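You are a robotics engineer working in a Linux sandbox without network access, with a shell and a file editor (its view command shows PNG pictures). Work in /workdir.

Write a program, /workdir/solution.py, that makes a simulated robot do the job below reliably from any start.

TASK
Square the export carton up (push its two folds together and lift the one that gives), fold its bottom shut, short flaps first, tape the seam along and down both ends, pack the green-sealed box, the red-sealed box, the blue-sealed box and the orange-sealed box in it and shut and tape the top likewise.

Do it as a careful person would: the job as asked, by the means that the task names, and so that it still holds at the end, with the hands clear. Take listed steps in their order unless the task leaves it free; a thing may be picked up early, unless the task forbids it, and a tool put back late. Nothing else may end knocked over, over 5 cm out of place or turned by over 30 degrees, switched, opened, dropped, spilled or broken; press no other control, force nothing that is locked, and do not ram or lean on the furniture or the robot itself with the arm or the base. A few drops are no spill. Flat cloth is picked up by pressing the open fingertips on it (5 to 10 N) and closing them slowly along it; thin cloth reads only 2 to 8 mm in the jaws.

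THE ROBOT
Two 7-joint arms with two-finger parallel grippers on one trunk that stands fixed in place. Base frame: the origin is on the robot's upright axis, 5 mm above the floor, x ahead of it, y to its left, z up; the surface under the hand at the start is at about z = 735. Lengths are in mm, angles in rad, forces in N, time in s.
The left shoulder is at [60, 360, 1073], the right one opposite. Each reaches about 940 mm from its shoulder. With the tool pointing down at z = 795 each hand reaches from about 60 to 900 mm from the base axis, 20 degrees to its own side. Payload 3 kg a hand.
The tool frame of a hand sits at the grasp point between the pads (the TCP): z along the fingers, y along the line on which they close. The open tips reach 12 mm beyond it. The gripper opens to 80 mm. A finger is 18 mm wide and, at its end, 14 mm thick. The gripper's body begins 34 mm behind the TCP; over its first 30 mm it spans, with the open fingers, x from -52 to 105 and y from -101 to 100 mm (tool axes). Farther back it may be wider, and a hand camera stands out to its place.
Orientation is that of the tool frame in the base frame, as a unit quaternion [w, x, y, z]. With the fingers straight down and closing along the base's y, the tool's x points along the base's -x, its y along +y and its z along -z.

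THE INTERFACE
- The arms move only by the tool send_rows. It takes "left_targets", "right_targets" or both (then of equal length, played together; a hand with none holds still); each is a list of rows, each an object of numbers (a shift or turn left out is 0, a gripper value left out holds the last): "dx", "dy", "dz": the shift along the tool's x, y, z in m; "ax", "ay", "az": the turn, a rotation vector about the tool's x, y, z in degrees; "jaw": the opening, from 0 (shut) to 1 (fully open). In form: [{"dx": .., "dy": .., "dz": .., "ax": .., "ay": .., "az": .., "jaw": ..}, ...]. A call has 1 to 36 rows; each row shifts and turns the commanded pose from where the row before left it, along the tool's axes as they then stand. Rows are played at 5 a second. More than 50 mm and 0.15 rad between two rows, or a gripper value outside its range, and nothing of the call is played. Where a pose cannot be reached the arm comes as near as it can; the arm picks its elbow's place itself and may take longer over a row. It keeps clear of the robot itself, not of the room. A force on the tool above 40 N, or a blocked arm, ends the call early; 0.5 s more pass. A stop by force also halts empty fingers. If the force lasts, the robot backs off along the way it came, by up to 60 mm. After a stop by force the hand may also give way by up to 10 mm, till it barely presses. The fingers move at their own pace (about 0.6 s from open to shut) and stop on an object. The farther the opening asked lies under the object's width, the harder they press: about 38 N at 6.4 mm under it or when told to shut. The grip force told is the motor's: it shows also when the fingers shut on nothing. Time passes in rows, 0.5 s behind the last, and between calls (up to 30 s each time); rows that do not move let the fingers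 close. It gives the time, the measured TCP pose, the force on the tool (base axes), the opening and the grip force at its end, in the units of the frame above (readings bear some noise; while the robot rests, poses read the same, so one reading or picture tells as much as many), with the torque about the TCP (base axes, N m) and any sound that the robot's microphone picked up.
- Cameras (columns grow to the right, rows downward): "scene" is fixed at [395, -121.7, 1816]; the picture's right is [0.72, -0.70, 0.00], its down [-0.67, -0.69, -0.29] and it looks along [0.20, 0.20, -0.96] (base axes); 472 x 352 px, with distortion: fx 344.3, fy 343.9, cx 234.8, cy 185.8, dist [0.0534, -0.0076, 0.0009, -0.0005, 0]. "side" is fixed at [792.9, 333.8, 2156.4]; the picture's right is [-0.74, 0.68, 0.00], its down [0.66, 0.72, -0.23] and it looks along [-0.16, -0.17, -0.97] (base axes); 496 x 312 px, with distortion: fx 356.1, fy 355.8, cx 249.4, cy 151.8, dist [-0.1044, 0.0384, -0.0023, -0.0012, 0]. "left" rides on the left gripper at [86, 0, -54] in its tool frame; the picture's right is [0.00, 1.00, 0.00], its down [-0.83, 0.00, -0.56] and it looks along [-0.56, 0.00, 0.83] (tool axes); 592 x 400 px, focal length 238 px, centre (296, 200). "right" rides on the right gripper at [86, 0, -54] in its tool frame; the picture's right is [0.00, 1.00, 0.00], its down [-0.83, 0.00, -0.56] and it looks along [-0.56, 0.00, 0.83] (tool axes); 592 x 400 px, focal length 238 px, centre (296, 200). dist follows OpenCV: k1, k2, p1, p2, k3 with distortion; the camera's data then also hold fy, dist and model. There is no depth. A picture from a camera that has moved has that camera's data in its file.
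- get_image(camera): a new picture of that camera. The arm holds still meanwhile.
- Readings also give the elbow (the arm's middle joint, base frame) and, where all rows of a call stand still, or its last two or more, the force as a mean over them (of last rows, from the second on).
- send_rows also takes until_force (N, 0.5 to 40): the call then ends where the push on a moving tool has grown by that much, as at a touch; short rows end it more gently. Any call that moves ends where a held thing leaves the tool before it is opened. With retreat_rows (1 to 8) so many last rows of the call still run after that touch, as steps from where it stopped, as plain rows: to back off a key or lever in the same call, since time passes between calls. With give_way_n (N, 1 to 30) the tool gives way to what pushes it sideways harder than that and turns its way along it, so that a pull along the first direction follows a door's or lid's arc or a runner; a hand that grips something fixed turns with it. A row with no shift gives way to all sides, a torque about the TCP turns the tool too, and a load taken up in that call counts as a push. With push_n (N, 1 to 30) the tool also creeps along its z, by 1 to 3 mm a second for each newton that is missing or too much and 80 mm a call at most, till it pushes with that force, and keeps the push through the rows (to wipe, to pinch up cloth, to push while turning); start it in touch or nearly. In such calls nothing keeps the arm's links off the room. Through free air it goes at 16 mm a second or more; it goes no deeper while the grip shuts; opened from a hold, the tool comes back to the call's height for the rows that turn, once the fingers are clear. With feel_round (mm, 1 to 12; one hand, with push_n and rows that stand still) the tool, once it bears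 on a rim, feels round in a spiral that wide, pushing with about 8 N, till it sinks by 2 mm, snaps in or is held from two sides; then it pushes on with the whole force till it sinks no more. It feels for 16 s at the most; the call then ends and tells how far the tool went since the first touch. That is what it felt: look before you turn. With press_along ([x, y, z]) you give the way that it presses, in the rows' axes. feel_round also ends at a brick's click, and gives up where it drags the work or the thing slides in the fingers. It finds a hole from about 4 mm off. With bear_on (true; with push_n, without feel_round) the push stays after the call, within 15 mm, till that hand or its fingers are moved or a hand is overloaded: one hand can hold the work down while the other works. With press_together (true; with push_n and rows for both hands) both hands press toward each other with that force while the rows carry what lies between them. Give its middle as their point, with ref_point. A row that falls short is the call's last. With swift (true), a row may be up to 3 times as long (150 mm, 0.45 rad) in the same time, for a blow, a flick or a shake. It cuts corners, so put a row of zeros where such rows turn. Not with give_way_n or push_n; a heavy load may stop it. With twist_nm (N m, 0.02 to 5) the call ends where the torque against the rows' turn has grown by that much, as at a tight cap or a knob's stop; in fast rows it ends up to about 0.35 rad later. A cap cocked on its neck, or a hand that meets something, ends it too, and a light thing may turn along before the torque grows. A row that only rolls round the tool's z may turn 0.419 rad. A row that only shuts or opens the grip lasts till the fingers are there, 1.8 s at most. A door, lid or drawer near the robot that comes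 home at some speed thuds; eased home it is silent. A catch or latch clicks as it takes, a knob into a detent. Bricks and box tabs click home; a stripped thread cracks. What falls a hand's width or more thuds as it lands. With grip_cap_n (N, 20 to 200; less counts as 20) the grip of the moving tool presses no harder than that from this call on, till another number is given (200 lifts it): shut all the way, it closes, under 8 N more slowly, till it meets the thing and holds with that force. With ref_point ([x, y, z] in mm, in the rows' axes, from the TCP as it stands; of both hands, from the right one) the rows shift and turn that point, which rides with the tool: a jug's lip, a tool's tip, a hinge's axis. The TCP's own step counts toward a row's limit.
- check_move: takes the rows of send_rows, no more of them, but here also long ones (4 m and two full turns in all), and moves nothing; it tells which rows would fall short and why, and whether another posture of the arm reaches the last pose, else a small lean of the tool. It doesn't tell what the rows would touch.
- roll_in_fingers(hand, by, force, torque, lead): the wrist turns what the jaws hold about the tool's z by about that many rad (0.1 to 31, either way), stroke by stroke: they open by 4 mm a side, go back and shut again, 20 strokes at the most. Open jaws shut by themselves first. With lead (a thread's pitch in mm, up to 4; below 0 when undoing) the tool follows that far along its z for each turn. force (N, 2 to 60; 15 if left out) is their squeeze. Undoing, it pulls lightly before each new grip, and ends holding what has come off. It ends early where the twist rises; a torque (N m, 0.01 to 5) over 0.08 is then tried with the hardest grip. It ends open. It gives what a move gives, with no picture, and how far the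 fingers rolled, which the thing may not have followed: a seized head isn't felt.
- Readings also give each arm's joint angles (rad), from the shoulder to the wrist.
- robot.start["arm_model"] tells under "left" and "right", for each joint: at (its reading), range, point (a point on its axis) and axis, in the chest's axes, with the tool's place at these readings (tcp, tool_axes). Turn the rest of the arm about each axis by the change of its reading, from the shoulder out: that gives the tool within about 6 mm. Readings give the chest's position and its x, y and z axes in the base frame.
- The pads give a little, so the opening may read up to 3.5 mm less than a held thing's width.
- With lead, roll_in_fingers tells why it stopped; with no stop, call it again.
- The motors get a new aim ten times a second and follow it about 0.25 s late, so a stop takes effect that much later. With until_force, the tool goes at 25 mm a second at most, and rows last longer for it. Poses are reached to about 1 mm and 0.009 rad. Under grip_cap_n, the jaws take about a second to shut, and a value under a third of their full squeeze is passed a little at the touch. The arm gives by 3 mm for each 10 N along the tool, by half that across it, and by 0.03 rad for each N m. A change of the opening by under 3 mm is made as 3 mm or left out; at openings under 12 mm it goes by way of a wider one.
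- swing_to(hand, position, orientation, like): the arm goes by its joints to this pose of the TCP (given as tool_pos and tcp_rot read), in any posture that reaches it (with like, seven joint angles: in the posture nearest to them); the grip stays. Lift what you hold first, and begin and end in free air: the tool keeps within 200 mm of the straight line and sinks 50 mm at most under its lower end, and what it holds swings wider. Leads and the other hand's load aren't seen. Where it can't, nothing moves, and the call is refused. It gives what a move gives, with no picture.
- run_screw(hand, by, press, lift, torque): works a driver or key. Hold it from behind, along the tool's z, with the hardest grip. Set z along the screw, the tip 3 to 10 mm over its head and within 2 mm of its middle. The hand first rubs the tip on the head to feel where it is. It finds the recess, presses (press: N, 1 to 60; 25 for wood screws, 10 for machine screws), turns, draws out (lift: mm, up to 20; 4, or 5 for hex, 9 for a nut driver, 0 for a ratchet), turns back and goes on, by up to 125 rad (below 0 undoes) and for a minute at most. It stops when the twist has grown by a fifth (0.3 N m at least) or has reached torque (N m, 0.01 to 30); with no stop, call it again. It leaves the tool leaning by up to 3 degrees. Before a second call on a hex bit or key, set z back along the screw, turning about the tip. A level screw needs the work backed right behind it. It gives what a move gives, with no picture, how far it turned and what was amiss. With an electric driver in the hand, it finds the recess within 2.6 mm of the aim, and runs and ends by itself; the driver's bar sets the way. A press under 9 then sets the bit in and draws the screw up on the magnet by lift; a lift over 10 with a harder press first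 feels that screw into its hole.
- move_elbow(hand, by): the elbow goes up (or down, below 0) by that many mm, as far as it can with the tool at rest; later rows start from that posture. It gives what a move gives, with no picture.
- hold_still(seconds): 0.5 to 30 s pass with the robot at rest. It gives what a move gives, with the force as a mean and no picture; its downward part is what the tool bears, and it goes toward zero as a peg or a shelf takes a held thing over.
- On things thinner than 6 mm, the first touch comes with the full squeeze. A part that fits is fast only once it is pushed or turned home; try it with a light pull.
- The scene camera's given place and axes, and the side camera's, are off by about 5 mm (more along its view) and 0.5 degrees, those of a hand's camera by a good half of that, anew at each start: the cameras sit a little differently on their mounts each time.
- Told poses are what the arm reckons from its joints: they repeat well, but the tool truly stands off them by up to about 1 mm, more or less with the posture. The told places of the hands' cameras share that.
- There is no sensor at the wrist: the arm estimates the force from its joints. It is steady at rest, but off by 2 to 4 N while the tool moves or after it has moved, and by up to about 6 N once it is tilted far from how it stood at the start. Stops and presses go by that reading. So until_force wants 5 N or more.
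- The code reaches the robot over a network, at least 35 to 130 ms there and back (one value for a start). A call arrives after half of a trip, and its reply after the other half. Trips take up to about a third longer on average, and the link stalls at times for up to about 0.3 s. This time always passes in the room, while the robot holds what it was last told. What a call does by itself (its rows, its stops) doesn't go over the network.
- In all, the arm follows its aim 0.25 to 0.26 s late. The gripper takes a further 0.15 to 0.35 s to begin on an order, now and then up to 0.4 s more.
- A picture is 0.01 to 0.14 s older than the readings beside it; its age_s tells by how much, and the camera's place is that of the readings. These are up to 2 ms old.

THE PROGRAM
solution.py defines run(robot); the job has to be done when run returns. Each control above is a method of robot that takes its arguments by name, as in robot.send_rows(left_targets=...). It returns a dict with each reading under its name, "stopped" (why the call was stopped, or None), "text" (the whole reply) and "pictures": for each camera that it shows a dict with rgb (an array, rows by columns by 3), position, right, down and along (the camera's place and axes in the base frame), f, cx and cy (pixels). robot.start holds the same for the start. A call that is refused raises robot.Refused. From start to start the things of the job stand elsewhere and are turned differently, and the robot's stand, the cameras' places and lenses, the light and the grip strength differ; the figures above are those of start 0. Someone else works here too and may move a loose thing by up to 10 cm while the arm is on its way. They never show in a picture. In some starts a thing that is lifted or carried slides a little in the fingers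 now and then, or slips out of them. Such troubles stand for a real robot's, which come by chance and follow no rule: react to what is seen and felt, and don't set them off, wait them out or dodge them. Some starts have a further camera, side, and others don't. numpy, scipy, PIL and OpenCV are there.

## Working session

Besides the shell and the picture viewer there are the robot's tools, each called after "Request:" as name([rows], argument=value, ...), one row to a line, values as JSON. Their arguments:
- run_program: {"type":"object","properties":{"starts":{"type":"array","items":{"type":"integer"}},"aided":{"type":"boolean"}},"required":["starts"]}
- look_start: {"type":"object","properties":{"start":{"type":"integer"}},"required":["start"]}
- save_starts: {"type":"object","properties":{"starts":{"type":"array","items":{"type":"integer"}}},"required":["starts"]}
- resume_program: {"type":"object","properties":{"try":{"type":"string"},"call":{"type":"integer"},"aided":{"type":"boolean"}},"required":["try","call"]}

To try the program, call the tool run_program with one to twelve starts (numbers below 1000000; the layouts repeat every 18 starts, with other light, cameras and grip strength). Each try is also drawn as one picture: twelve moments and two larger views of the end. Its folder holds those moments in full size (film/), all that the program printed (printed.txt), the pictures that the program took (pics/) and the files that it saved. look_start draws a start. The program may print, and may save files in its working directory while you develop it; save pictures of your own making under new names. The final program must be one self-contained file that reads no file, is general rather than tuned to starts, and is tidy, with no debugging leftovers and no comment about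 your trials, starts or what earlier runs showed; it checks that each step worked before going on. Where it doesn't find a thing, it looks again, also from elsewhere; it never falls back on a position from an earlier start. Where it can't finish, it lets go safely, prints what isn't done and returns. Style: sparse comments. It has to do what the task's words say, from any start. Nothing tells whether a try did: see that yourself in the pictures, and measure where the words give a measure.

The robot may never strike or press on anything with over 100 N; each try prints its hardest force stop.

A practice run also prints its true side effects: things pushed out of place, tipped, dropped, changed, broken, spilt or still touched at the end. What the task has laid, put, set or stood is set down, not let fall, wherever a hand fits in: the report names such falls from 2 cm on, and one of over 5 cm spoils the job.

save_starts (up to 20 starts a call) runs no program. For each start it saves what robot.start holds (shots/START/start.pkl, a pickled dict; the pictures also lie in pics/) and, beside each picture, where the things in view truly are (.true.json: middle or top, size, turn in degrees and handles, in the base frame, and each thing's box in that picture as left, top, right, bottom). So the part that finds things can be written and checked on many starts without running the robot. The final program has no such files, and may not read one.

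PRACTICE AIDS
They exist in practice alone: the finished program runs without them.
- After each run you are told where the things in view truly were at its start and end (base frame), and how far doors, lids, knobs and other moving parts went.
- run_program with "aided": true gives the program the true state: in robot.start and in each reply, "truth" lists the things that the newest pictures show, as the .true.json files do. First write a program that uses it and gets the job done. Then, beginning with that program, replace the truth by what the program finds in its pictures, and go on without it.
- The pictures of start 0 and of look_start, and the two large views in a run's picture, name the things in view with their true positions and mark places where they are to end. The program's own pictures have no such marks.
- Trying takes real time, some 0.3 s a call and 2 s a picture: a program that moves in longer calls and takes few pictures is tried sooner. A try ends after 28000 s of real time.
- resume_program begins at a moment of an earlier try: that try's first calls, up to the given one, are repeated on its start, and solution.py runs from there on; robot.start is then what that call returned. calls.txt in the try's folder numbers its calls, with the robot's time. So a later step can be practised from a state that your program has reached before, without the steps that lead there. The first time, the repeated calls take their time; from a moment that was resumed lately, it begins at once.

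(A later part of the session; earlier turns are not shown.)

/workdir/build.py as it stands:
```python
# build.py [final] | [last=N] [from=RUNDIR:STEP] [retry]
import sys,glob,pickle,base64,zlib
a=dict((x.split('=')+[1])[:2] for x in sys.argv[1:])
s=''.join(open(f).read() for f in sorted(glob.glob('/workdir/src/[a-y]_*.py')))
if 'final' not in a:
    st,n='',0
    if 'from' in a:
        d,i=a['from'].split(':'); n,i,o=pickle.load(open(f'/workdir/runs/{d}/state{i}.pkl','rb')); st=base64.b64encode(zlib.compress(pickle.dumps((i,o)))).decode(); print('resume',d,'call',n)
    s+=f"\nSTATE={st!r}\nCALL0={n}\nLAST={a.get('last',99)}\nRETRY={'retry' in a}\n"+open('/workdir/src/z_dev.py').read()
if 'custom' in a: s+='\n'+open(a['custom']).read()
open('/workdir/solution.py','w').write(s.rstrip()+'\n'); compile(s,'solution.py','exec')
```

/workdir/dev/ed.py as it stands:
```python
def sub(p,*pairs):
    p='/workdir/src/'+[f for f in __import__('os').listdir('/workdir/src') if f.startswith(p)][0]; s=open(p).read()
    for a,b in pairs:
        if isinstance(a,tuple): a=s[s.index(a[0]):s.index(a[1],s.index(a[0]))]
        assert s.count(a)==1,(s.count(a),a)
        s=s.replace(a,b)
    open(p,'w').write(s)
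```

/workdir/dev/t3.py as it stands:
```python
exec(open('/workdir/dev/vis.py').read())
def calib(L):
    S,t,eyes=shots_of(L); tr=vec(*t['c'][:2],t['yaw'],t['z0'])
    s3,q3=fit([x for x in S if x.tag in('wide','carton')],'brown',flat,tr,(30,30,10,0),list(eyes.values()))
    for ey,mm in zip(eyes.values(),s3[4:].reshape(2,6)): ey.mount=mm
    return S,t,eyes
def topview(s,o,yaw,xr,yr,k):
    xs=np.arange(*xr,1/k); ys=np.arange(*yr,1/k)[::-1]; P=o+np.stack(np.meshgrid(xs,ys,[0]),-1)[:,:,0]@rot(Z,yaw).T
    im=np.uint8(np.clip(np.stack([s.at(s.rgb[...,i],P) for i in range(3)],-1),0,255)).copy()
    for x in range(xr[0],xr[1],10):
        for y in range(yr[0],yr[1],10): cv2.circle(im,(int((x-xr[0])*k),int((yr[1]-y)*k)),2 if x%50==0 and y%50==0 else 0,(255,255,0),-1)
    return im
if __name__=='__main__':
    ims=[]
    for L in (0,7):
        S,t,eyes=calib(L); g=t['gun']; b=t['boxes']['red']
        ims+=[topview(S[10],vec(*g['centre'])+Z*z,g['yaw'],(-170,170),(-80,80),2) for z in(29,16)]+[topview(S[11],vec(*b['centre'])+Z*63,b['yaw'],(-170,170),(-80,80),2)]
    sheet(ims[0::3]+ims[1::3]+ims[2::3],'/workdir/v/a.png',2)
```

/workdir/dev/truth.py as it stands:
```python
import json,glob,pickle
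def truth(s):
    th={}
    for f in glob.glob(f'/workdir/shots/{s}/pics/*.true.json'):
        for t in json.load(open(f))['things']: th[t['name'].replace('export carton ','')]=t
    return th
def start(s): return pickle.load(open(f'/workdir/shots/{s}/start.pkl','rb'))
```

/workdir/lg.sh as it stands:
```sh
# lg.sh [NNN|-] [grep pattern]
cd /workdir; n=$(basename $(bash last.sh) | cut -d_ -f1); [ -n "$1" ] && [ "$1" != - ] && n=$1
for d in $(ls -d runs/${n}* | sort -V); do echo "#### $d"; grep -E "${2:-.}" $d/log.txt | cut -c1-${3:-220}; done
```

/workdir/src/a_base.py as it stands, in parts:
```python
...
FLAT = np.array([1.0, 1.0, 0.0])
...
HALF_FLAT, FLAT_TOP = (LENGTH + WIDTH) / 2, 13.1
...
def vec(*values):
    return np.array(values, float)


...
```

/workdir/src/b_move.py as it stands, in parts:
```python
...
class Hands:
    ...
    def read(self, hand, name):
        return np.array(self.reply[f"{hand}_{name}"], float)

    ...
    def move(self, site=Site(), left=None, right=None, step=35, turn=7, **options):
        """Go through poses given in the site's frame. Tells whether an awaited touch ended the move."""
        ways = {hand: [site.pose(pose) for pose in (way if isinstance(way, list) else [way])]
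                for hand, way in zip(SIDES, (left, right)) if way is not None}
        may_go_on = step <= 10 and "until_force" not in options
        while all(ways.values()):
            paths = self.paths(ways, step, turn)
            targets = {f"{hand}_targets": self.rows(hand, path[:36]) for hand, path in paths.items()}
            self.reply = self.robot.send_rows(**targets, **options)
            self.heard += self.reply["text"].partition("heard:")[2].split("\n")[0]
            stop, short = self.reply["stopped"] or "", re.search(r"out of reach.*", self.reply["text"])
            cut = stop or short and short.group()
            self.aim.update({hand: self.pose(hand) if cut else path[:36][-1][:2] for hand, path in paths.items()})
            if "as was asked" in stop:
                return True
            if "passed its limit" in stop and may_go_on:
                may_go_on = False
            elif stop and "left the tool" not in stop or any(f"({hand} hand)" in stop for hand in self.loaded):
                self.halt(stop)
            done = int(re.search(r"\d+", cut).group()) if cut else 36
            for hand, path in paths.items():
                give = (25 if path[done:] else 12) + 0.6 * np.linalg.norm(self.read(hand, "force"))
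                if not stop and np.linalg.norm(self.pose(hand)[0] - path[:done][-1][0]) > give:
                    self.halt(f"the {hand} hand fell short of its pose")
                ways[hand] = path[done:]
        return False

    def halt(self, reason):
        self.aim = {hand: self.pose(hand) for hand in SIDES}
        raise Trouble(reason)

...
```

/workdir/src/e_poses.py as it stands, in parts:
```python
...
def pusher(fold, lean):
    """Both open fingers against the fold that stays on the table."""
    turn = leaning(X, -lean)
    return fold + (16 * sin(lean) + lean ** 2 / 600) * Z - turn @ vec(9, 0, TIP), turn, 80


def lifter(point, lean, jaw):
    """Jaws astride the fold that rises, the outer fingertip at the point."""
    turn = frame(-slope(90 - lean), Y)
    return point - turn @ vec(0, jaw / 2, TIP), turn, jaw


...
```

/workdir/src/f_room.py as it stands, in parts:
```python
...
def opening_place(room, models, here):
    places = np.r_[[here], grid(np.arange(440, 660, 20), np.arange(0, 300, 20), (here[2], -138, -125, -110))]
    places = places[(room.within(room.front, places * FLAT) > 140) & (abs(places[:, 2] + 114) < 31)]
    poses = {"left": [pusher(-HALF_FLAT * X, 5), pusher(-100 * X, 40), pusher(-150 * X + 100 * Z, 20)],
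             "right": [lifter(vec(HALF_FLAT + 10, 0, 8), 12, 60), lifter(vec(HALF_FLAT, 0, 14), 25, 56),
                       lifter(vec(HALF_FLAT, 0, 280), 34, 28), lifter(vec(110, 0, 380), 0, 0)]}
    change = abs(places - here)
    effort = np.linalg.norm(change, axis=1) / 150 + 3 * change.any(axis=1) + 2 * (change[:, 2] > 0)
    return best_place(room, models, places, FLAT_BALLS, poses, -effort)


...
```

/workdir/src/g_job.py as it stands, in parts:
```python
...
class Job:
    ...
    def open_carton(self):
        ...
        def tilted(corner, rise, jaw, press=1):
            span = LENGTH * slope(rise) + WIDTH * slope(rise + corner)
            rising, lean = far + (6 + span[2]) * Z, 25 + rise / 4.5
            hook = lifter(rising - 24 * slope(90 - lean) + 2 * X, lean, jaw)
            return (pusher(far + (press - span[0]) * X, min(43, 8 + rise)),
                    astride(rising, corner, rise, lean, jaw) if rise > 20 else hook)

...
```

```bash
cd /workdir && cat dev/ed.py && python3 - <<'E'
exec(open('/workdir/dev/ed.py').read())
sub('b',('''        while all(ways.values()):
            paths''','''        for _ in range(12):
            paths'''),('''                ways[hand] = path[done:]
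        return False
''','''                ways[hand] = path[done:]
            if not all(ways.values()):
                return False
        return self.halt("the way is out of reach")
'''))
sub('g',('''rising, lean = far + (6 + span[2]) * Z, 25 + rise / 4.5''','''rising, lean = far + vec(-2.5 * rise, 0, 6 + span[2]), 25 + rise / 4.5'''),
('''pusher(far + (press - span[0]) * X, min(43''','''pusher(rising * FLAT + (press - span[0]) * X, min(43'''))
sub('f',('pusher(-100 * X, 40)','pusher(-135 * X, 43)'),('lifter(vec(HALF_FLAT, 0, 280), 34, 28)','lifter(vec(80, 0, 280), 34, 28)'))
sub('z',('''            s.n+=1
''','''            s.n+=1
            if s.n>1500: raise SystemError('too many calls')
'''))
E
sed -i 's/| cut -c1-${3:-220}; done/| head -${4:-150} | cut -c1-${3:-220}; done/' lg.sh; cat dev/t6.py; grep -n "" runs/090_start11/log.txt | sed -n '/== 9 /,/== 10 /p' | cut -d: -f2- | cut -c1-200 | head -120
```

```text
def sub(p,*pairs):
    p='/workdir/src/'+[f for f in __import__('os').listdir('/workdir/src') if f.startswith(p)][0]; s=open(p).read()
    for a,b in pairs:
        if isinstance(a,tuple): a=s[s.index(a[0]):s.index(a[1],s.index(a[0]))]
        assert s.count(a)==1,(s.count(a),a)
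        s=s.replace(a,b)
    open(p,'w').write(s)
__name__='x'; exec(open('/workdir/dev/t3.py').read())
from truth import start
for f in('b_move','e_poses','f_room'): exec(open(f'/workdir/src/{f}.py').read())
import lay2
np.set_printoptions(precision=0)
M={h:ArmModel(start(5),h) for h in SIDES}
_bp=best_place
def best_place(room,models,places,balls,poses,worth):
    t0=time.time(); b=_bp(room,models,places,balls,poses,worth); s=Site(*b,room.table)
    sp=[(round(models[h].posture(s.pose(p))[1]),h[0],i) for h in SIDES for i,p in enumerate(poses[h])]
    cl=[(round(room.clearance(hand_balls([p]),b[None])[0]),h[0],i) for h in SIDES for i,p in enumerate(poses[h])]+[(round(room.clearance(balls,b[None])[0]),'c',0)]
    print(' |',b,*min(cl),'q',*min(sp),f'{time.time()-t0:.0f}s',end=''); return b
ims=[]; W={}
for L in range(18):
    S,t,eyes=calib(L); z0=t['z0']; tr=vec(*t['c'][:2],t['yaw'],z0); g=t['gun'] or dict(centre=[790,560],yaw=10)
    room=Room(S[:2]+S[5:7]+S[8:],z0,flat(tr),Site(*g['centre'][:2],g['yaw'],z0),Site(*t['stand']['centre'][:2],t['stand']['yaw'],z0))
    print(L,end=''); o=opening_place(room,M,tr[:3]); w=work_place(room,M); q=squaring_place(room,M,w); W[L]=w; print()
    im=lay2.tile(L)[0]
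    lay2.rbox(im,o,(359,301),o[2],(255,255,0)); lay2.rbox(im,w,(216,156),w[2],(255,0,0)); lay2.rbox(im,q,(330,301),q[2],(0,255,255))
    for i,j in zip(*np.nonzero(room.others==0)): cv2.circle(im,lay2.P((150+10*i,-600+10*j)),0,(255,0,0))
    for n,d in(room.front,room.wall): cv2.line(im,lay2.P(n*d+np.cross(Z,n)*1500),lay2.P(n*d-np.cross(Z,n)*1500),(0,0,0))
    ims.append(im)
sheet(ims,'/workdir/v/a.png',4)
pickle.dump(W,open('/workdir/dev/W.pkl','wb'))
== 9 tape the bottom call 173 t 388.6 
  174 stations r F[-1 -1 0] w79.5 
  175 stations l F[0 0 1] w79.5 
  176 stations l F[0 0 1] w79.5 r F[-1 -1 0] w79.5 
* see_carton p41 m0.68 [501.3 179.9 -12.6  87.5   0. ] [48 80 49 80 3 2 2 4] err [0.2 1.3 0. ] th87 z151.3 bb50 fb49 rb89
  179 over_gun swing l F[1 -1 5] w79.5 
  180 over_gun l F[0 -2 4] w79.5 
* see_gun p42 m0.74 [565.7 632.9  18. ] err [ 0.7 -0.3 -0. ] z28.9
  182 hover_over_gun swing l F[0 -1 0] w79.5 
  183 lay_tape r F[-2 0 -1] w79.5 
* see_carton p43 m0.87 [501.7 183.2 -12.3  87.7   0. ] [45 80 51 80 1 0 0 1] err [-0.2  4.5  0.3] th87 z151.1 bb50 fb49 rb89
  185 lay_tape r F[0 -2 0] w79.5 
  186 lay_tape r F[-1 0 15] w78.9 
  187 hover_over_gun l F[-1 -1 2] w79.5 T-0.07 
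* see_gun p44 m0.59 [565.8 634.   18.3] err [1.1 0.7 0.3] z28.9
  189 take_gun l F[-1 -1 2] w51.6 T0.03 
  190 take_gun l F[1 0 3] w51.6 T0.04 
  191 take_gun l F[0 -2 3] w21.9 T0.11 
  193 take_gun l F[-1 -3 -3] w21.9 T0.02 c[-1 -4 1] yaw-0  in[1 0 -1] 
  195 lay_tape swing l F[0 -1 -4] w21.9 T0.13 c[-1 -4 1] yaw-0  in[-1 -1 -1] 
  196 lay_tape swing l F[1 -3 -4] w21.9 T-0.06 c[-1 -4 1] yaw-0  in[1 1 -1] gun[-135 124 63] st90 
  198 lay_tape l F[-2 -2 -2] w21.9 T-0.20 c[-1 -4 1] yaw-0  in[1 0 -1] gun[-129 -1 -54] st95 
  199 tape_wall l F[2 -2 -1] w21.9 T-0.03 c[-1 -4 1] yaw-0  in[1 0 -1] gun[-123 -1 -54] st95 
  200 tape_wall l F[-2 -4 -2] w21.9 T-0.18 c[-1 -4 1] yaw-0  in[1 1 -2] gun[-123 -1 -54] st95 
  201 tape_wall l F[0 -2 -2] w21.9 T-0.33 c[-1 -4 1] yaw-0  in[0 0 -2] gun[-120 -1 -53] st95 
  202 tape_wall l F[-2 -2 -4] w21.9 T-0.05 c[-1 -4 1] yaw-0  in[0 0 -1] gun[-123 -1 -54] st94 
  203 tape_wall l F[-3 -3 -3] w21.9 T0.40 c[-1 -4 1] yaw-0  in[0 0 -1] gun[-121 0 -54] st94 
  204 stick l F[-3 -3 -3] w21.9 T0.43 c[-1 -4 1] yaw-0  in[0 0 -1] gun[-121 0 -54] st94 
  205 stick l F[0 -4 -2] w21.9 T-0.40 c[0 -4 1] yaw-0  in[0 0 -1] gun[-125 -1 -53] st95  heard: rip
  206 tape_wall l F[-3 -2 -2] w21.9 T0.25 c[-1 -4 1] yaw-0  in[0 1 -1] gun[-124 -1 -55] st93 
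  207 stick l F[-4 -2 -3] w21.9 T0.37 c[-1 -4 1] yaw-0  in[1 0 -1] gun[-121 0 -30] st94 
  208 stick l F[0 -4 -2] w21.9 T-0.17 c[-1 -4 1] yaw-0  in[1 0 -2] gun[-125 -1 -30] st95  heard: rip
  209 tape_wall l F[-4 -3 -2] w21.9 T0.43 c[-1 -4 1] yaw-0  in[1 0 -1] gun[-121 0 -30] st94 
  210 stick l F[-2 -2 -3] w21.9 T0.33 c[-1 -4 1] yaw-0  in[1 0 -1] gun[-121 0 -11] st94 
  211 stick l F[-1 -2 -3] w21.9 T0.01 c[-1 -4 1] yaw-0  in[1 0 -2] gun[-125 -1 -11] st95  heard: rip
  212 tape_wall l F[-2 -2 -3] w21.9 T0.37 c[-1 -4 1] yaw-0  in[1 0 -1] gun[-122 -1 -11] st94 
  213 lay_tape l F[-1 -4 -3] w21.9 T-0.09 c[-1 -4 1] yaw-0  in[1 0 -1] gun[-102 -2 16] st95 
  214 stick l F[-1 -3 4] w21.9 T-0.29 c[-1 -4 1] yaw-0  in[2 0 -1] gun[-96 -1 10] st95  heard: rip
  215 stick l F[-3 -2 6] w21.9 T-0.25 c[0 -4 1] yaw0  in[1 0 -2] gun[-77 -1 10] st92  heard: rip
  216 stick l F[-2 -3 5] w21.9 T-0.09 c[0 -4 1] yaw0  in[1 0 -1] gun[-60 0 11] st87  heard: rip
  217 lay_tape r F[-2 2 -1] w79.5 c[-1 -4 1] yaw-0  in[1 0 -1] gun[-60 0 11] st87 
  218 lay_tape r F[-1 0 15] w79.5 c[0 -4 1] yaw-0  in[1 0 -1] gun[-59 0 11] st88 
  219 stick l F[-2 -3 7] w21.9 T-0.14 c[0 -4 1] yaw-0  in[1 0 -1] gun[-41 -1 10] st84  heard: rip
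  220 stick l F[-1 -3 4] w21.9 T-0.17 c[0 -4 1] yaw-0  in[1 0 -1] gun[-25 -1 10] st80  heard: rip
  221 stick l F[-1 -4 8] w21.9 T0.13 c[0 -4 1] yaw-0  in[1 0 -2] gun[-11 -1 11] st76  heard: rip
  222 stick l F[-1 -3 3] w21.9 T0.16 c[0 -4 1] yaw-0  in[2 0 -2] gun[8 -2 10] st73  heard: rip
  223 stick l F[-2 -2 5] w21.9 T0.12 c[0 -4 1] yaw-0  in[1 0 -2] gun[26 -1 11] st70  heard: rip
  224 stick l F[-3 -3 6] w21.9 T0.16 c[0 -4 1] yaw-0  in[1 0 -1] gun[41 -1 11] st65  heard: rip
  225 stick l F[-1 -3 4] w21.9 T0.13 c[0 -4 1] yaw-0  in[1 0 -2] gun[60 -1 11] st62  heard: rip
  226 stick l F[0 -3 0] w21.9 T0.18 c[0 -4 1] yaw-0  in[0 0 -2] gun[78 -1 11] st59  heard: rip
  227 stick l F[-2 -4 3] w21.9 T0.47 c[0 -4 1] yaw-0  in[1 0 -1] gun[93 0 11] st55  heard: rip
  228 lay_tape l F[-2 -3 -2] w21.9 T-0.45 c[0 -4 1] yaw-0  in[2 0 -2] gun[130 5 -7] st48 
  229 tape_wall l F[-1 -2 -3] w21.9 T-0.36 c[0 -4 1] yaw-0  in[1 0 -2] gun[130 15 -11] st41 
  230 tape_wall l F[-1 -5 -2] w21.9 T-0.33 c[0 -4 1] yaw-0  in[1 0 -2] gun[128 15 -11] st40 
  231 tape_wall l F[0 -4 -3] w21.9 T-0.23 c[0 -4 1] yaw-0  in[1 0 -1] gun[128 15 -11] st41 
  232 tape_wall l F[0 -4 -2] w21.9 T-0.28 c[0 -4 1] yaw-0  in[1 0 -2] gun[125 15 -11] st40 
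  233 tape_wall l F[0 -4 -3] w21.9 T-0.26 c[0 -4 1] yaw-0  in[1 0 -1] gun[122 16 -10] st40 
  234 tape_wall l F[2 -3 -4] w21.9 T-0.49 c[-1 -4 1] yaw-0  in[1 0 -1] gun[122 15 -11] st40 
  235 tape_wall l F[4 -4 -3] w21.9 T-0.51 c[-1 -4 1] yaw-0  in[1 0 -1] gun[123 15 -13] st41 
  236 tape_wall l F[4 -4 -3] w22.2 T-0.88 c[-1 -4 1] yaw-0  in[1 0 -2] gun[123 15 -14] st42 
  237 stick l F[4 -4 -3] w22.2 T-0.89 c[-1 -4 1] yaw-0  in[1 0 -2] gun[123 15 -14] st42 
  238 stick l F[0 -4 -2] w22.5 T-0.30 c[-1 -4 1] yaw-0  in[2 -2 -2] gun[129 15 -15] st42  heard: rip
  239 tape_wall l F[1 -3 -3] w22.5 T-0.23 c[-1 -4 1] yaw-0  in[2 -2 -2] gun[125 15 -16] st43 
  240 stick l F[1 -3 -3] w22.5 T-0.31 c[-1 -4 1] yaw-0  in[2 -1 -2] gun[124 16 -35] st42 
  241 stick l F[-1 -3 -2] w22.5 T-0.30 c[-1 -4 1] yaw-0  in[2 -1 -1] gun[128 16 -35] st42  heard: rip, snap
Trying to tape the bottom: the tape tore
  242 draw_gun_off l F[0 -5 -1] w22.5 
  243 draw_gun_off l F[0 -3 -4] w22.2 
  244 park_right r F[0 1 -1] w79.5 
  245 park_right swing r F[-2 0 -1] w79.5 
  246 park_right r F[-2 0 -1] w79.5 
  247 put_gun_back swing l F[-1 0 -3] w21.9 
  249 hover_over_gun swing l F[0 -1 -3] w21.9 
  250 put_gun_back l F[1 -2 2] w21.9 
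  251 put_gun_back l F[-2 0 1] w50.1 
  252 put_gun_back l F[0 0 0] w50.1 
  253 put_gun_back swing l F[0 -2 0] w50.1 
  254 back_off l F[0 -1 1] w50.1 
  255 stations l F[0 0 0] w50.1 
  256 stations swing l F[-1 -3 2] w50.1 
  257 stations swing r F[-1 1 0] w79.5 
  258 stations l F[0 -2 1] w80.1 r F[-1 1 0] w79.5 
* see_carton p50 m0.79 [501.1 177.6 -14.3  87.6   0. ] [89 90 89 90 3 2 2 2] err [ 0.6  1.3 -1.7] th87 z151.2 
  261 over_gun swing l F[0 -2 2] w80.1 
  262 over_gun l F[-1 -2 2] w80.1 
* see_gun p51 m0.77 [567.6 633.1  18.2] err [-0.3  0.2  0.2] z28.9
  264 hover_over_gun swing l F[0 1 2] w80.1 
  265 lay_tape r F[-1 -1 0] w79.5 
* see_carton p52 m0.84 [501.8 180.9 -12.7  87.8   0. ] [90 90 90 90 1 1 0 1] err [ 0.6  4.7 -0.2] th87 z151.1 
  267 lay_tape r F[-1 0 0] w79.5 
  268 lay_tape r F[-2 -1 15] w79.8 
  269 hover_over_gun l F[1 -2 2] w80.1 T0.12 
* see_gun p53 m0.61 [568.7 634.8  18.5] err [1.2 1.5 0.5] z28.9
  271 take_gun l F[0 -2 3] w50.1 T-0.05 
  272 take_gun l F[1 0 1] w50.1 T-0.12 
  273 take_gun l F[1 -1 1] w21.9 T0.06 
  275 take_gun l F[0 -1 2] w0.0 T-0.00 c[-1 -1 1] yaw2  in[-2 -1 -59]  stopped in row 5 (left hand): the held thing left the tool
Trying to tape the bottom: stopped in row 5 (left hand): the held thing left the tool; the commanded pose is now the measured one
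  276 back_off l F[0 -1 2] w20.1 
  277 back_off l F[-1 -2 2] w20.1 r F[-1 0 -1] w79.5 
  278 stations l F[0 -1 0] w20.1 r F[-1 -2 -1] w79.5 
  279 stations swing r F[-2 0 1] w79.5 
  280 stations swing l F[-1 -2 -1] w20.1 
  281 stations l F[-2 -2 0] w79.5 r F[-2 0 1] w79.5 
* see_carton p56 m0.71 [501.4 177.9 -12.5  87.4   0. ] [90 90 90 90 3 2 2 3] err [1.  1.3 0.1] th87 z151.2 
  284 over_gun swing l F[0 -2 2] w79.5 
  285 over_gun l F[1 -1 1] w79.5 
* see_gun p57 m0.75 [566.9 632.3  18.4] err [-0.3 -0.6 -0.6] z28.9
  287 hover_over_gun swing l F[0 -1 4] w79.5 
  288 lay_tape r F[0 1 -1] w79.5 
* see_carton p58 m0.82 [502.1 181.2 -12.4  87.5   0. ] [90 90 90 90 1 0 0 1] err [1.  4.6 0.2] th87 z151.1 
  290 lay_tape r F[-1 0 0] w79.5 
  291 lay_tape r F[0 0 14] w79.2 
  292 hover_over_gun l F[-1 -2 0] w79.5 T-0.07 
* see_gun p59 m0.57 [567.9 633.8  18.6] err [ 1.1  0.4 -0.4] z28.9
  294 take_gun l F[0 -2 2] w49.5 T-0.13 
  295 take_gun l F[-2 -1 0] w49.5 T-0.23 
  296 take_gun l F[-1 -3 2] w21.9 T-0.22 
  298 take_gun l F[-1 -1 -2] w21.9 T0.03 c[-1 0 1] yaw0  in[0 -1 -1] 
  300 lay_tape swing l F[-2 -1 -1] w21.9 T-0.16 c[-1 0 1] yaw-0  in[0 -1 -1] 
```

```bash
cd /workdir && sed -n '/== 18 /,$p' runs/090_start11/log.txt | grep -v -E "stick|tape_wall" | cut -c1-200 | head -60; grep -h -E "left the tool|slid too far" runs/*/log.txt | grep -v -E "open_carton|square_up|Trying|turn_over|make_room" | cut -c1-150 | awk '{print $2,$3}' | sort | uniq -c
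```

```text
== 18 tape the top call 525 t 1082.6 
  526 stations r F[-2 1 0] w79.8 
  527 stations l F[0 -3 2] w79.8 
  528 stations l F[0 -3 2] w79.8 r F[-2 1 0] w79.8 
* see_carton p99 m0.65 [493.6 179.2 -15.9  88.3   0. ] [90 90 90 90 47 80 49 80] err [ 0.4  1.  -0.1] th88 z77.2 bt48 ft48 lt88 rt88
  531 over_gun l F[0 -1 -1] w79.8 
  532 over_gun swing l F[-1 -2 2] w79.8 
  533 over_gun l F[2 -2 1] w79.8 
* see_gun p100 m0.73 [567.7 634.   18.2] err [-0.3  0.1  0.2] z28.9
  535 hover_over_gun swing l F[1 -2 1] w79.8 
  536 lay_tape r F[-2 0 0] w79.8 
* see_carton p101 m0.95 [494.2 182.3 -16.   88.1   0. ] [90 90 90 90 48 80 45 80] err [ 0.2  4.2 -0.2] th88 z77.2 bt48 ft48 lt88 rt88
  538 lay_tape r F[-2 1 0] w79.8 
  539 lay_tape r F[-3 0 14] w78.9 
  540 hover_over_gun l F[-2 -1 3] w79.8 T-0.12 
* see_gun p102 m0.58 [568.7 634.9  18.2] err [0.9 0.6 0.2] z28.9
  542 take_gun l F[0 0 2] w49.8 T-0.21 
  543 take_gun l F[1 -1 0] w49.8 T0.11 
  544 take_gun l F[0 -1 1] w21.9 T-0.19 
  546 take_gun l F[0 -1 -3] w21.9 T-0.08 c[0 -1 0] yaw0  in[-1 -1 -11] 
  548 lay_tape swing l F[0 -1 -3] w21.9 T-0.06 c[0 -1 0] yaw0  in[-2 -1 -11] 
  549 lay_tape swing l F[0 -4 -3] w21.9 T-0.10 c[0 -1 0] yaw0  in[-1 0 -11] gun[-137 122 62] st90 
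  551 lay_tape l F[-2 -3 -3] w21.9 T-0.26 c[0 -1 0] yaw0  in[-1 0 -11] gun[-129 -3 -54] st95 
  565 lay_tape l F[0 -3 -4] w21.9 T-0.30 c[0 -1 0] yaw0  in[-1 0 -11] gun[-101 -2 16] st95 
  569 lay_tape r F[-2 1 -1] w79.8 c[0 -1 0] yaw0  in[-1 0 -11] gun[-59 -2 11] st88 
  570 lay_tape r F[0 2 17] w79.8 c[0 -1 0] yaw0  in[-1 0 -11] gun[-59 -2 11] st88 
  580 lay_tape l F[0 -4 -2] w21.9 T-0.19 c[0 -1 0] yaw0  in[-1 0 -11] gun[129 4 -6] st48 
  598 lay_tape l F[6 -4 2] w22.2 T-1.01 c[0 -1 0] yaw0  in[0 -1 -11] gun[129 -2 -51] st66  heard: snap
  599 draw_gun_off l F[1 -4 -4] w22.2 T-0.25 c[0 -1 0] yaw0  in[0 0 -11] gun[124 117 -6] st63 
  600 draw_gun_off l F[0 -2 -3] w21.9 T-0.33 c[0 -1 0] yaw0  in[1 0 -12] gun[1 124 59] st90 
  601 put_gun_back swing l F[2 -1 -2] w21.9 c[0 -1 0] yaw0  in[0 -1 -11] 
  603 hover_over_gun swing l F[1 2 0] w0.0 c[0 -1 1] yaw0   stopped (left hand): the held thing left the tool
Trying to tape the top: stopped (left hand): the held thing left the tool; the commanded pose is now the measured one
  604 back_off l F[1 -2 2] w20.1 
  605 back_off l F[1 -1 0] w20.1 r F[-1 1 -1] w79.8 
  606 over_gun swing l F[1 -1 0] w20.1 
  607 over_gun l F[0 -3 2] w80.1 
* see_gun p107 m0.42 [568.7 634.9  18.2] err [-19.3 193.2   5.2] z45.9
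Trying to tape the top: the tape gun is not in view
  609 back_off l F[2 -2 2] w80.1 
  610 over_gun l F[0 -2 1] w80.1 
  611 over_gun l F[-1 -1 1] w80.1 
* see_gun p108 m0.41 [568.7 634.9  18.2] err [-19.3 193.2   5.2] z45.9
Trying to tape the top: the tape gun is not in view
  613 back_off l F[0 0 1] w80.1 
  614 over_gun l F[1 -1 2] w80.1 
  615 over_gun l F[1 -1 1] w80.1 
* see_gun p109 m0.45 [641.7 473.8   9. ] err [15.5 19.8 -4. ] z45.9
  617 over_gun l F[0 -2 2] w80.1 
  618 over_gun swing l F[0 -1 2] w80.1 
  619 over_gun l F[-1 -1 1] w80.1 
* see_gun p110 m0.14 [641.7 473.8   9. ] err [15.5 19.8 -4. ] z45.9
Trying to tape the top: the tape gun is not in view
  621 back_off l F[0 0 2] w80.1 
FAILED tape the top
      1 27 [-11
      1 30 32
      1 51.9 r
      1 53.6 r
      1 54.5 l
      1 draw_gun_off l
      2 hover_over_gun swing
      2 lay_tape l
      1 put_gun_back l
      1 take_gun l
      1 tape l
      3 tape the
```

```bash
cd /workdir && time python3 dev/t6.py 2>&1 | cut -c1-200
```

```text
0 | [ 600.  180. -119.] 28 l 1 q 29 r 1 0s | [480.  80. -24.] 23 r 1 q 11 l 3 1s | [ 410.  105. -179.] 28 c 0 q 33 l 0 0s
1 | [ 460.  260. -114.] 57 c 0 q 22 r 1 0s | [465. 100. -24.] 27 c 0 q 7 l 3 2s | [ 410.   90. -179.] 28 c 0 q 33 l 0 0s
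2 | [620. 160. -86.] 28 l 1 q 16 r 1 0s | [465. 120. -24.] 9 r 1 q 5 l 3 0s | [ 410.  135. -179.] 44 c 0 q 35 l 0 0s
3 | [ 560.  180. -138.] 34 l 1 q 20 r 1 0s | [465.  60. -28.] 48 l 1 q 11 l 3 2s | [ 410.  120. -183.] 37 c 0 q 38 l 0 0s
4 | [ 600.  100. -138.] 28 c 0 q 16 r 1 1s | [450.  40. -28.] 15 l 1 q 11 l 3 0s | [ 410.   45. -183.] 50 c 0 q 36 l 0 0s
5 | [ 600.  200. -110.] 32 c 0 q 29 r 1 0s | [465.  60. -28.] 43 c 0 q 11 l 3 2s | [ 410.  150. -183.] 46 c 0 q 36 r 2 0s
6 | [ 540.  120. -125.] 30 c 0 q 14 r 1 0s | [510.  40. -12.] 45 l 8 q 12 l 7 1s | [ 455.   45. -167.] 57 l 1 q 27 l 1 0s
7 | [ 580.  100. -138.] 19 c 0 q 15 r 1 0s | [450.  40. -32.] 7 l 1 q 7 l 6 0s | [ 410.   60. -187.] 54 c 0 q 40 l 0 0s
8 | [ 520.  220. -116.] 42 c 0 q 27 r 1 0s | [480.  80. -24.] 56 c 0 q 12 l 3 2s | [ 410.  135. -179.] 33 c 0 q 34 l 0 0s
9 | [ 486.  199. -124.] 52 l 1 q 17 r 1 0s | [480.  80. -24.] 42 l 8 q 12 l 3 2s | [ 425.   75. -179.] 56 c 0 q 34 l 0 0s
10 | [ 620.  160. -125.] 50 c 0 q 37 r 1 0s | [525. 100. -12.] 57 l 1 q 12 l 7 3s | [ 455.   75. -167.] 67 l 1 q 25 r 2 0s
11 | [480. 280. -87.] 35 l 1 q 22 r 1 0s | [495. 180. -16.] 18 r 1 q 6 l 3 2s | [ 410.  165. -171.] 28 c 0 q 12 r 2 0s
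12 | [ 480.  240. -138.] 57 c 0 q 37 r 1 0s | [480.  80. -24.] 37 l 8 q 12 l 3 2s | [ 425.   75. -179.] 55 c 0 q 35 l 0 0s
13 | [ 500.  200. -138.] 17 c 0 q 18 r 1 0s | [510. 180. -20.] 14 r 1 q 7 l 3 2s | [ 410.  165. -175.] 40 c 0 q 20 r 2 0s
14 | [ 580.  120. -138.] 46 c 0 q 17 r 1 1s | [450.  40. -28.] 47 l 1 q 11 l 7 1s | [ 410.   45. -183.] 55 c 0 q 36 l 0 0s
15 | [ 600.  140. -138.] 27 c 0 q 21 r 1 0s | [510. 140. -12.] 19 l 1 q 8 l 7 1s | [ 440.   90. -167.] 37 l 1 q 25 l 0 0s
16 | [ 520.  160. -118.] 25 l 1 q 18 r 1 0s | [450.  40. -28.] 40 r 1 q 11 l 7 1s | [ 410.  105. -183.] 50 c 0 q 37 l 0 0s
17 | [ 600.  140. -138.] 48 c 0 q 20 r 1 1s | [465.  60. -28.] 26 r 1 q 11 l 3 1s | [ 410.   45. -183.] 37 c 0 q 36 l 0 0s
real	0m41.413s
user	0m39.438s
sys	0m0.590s
```

```bash
cd /workdir && python3 build.py retry
```

```text
(no output)
```

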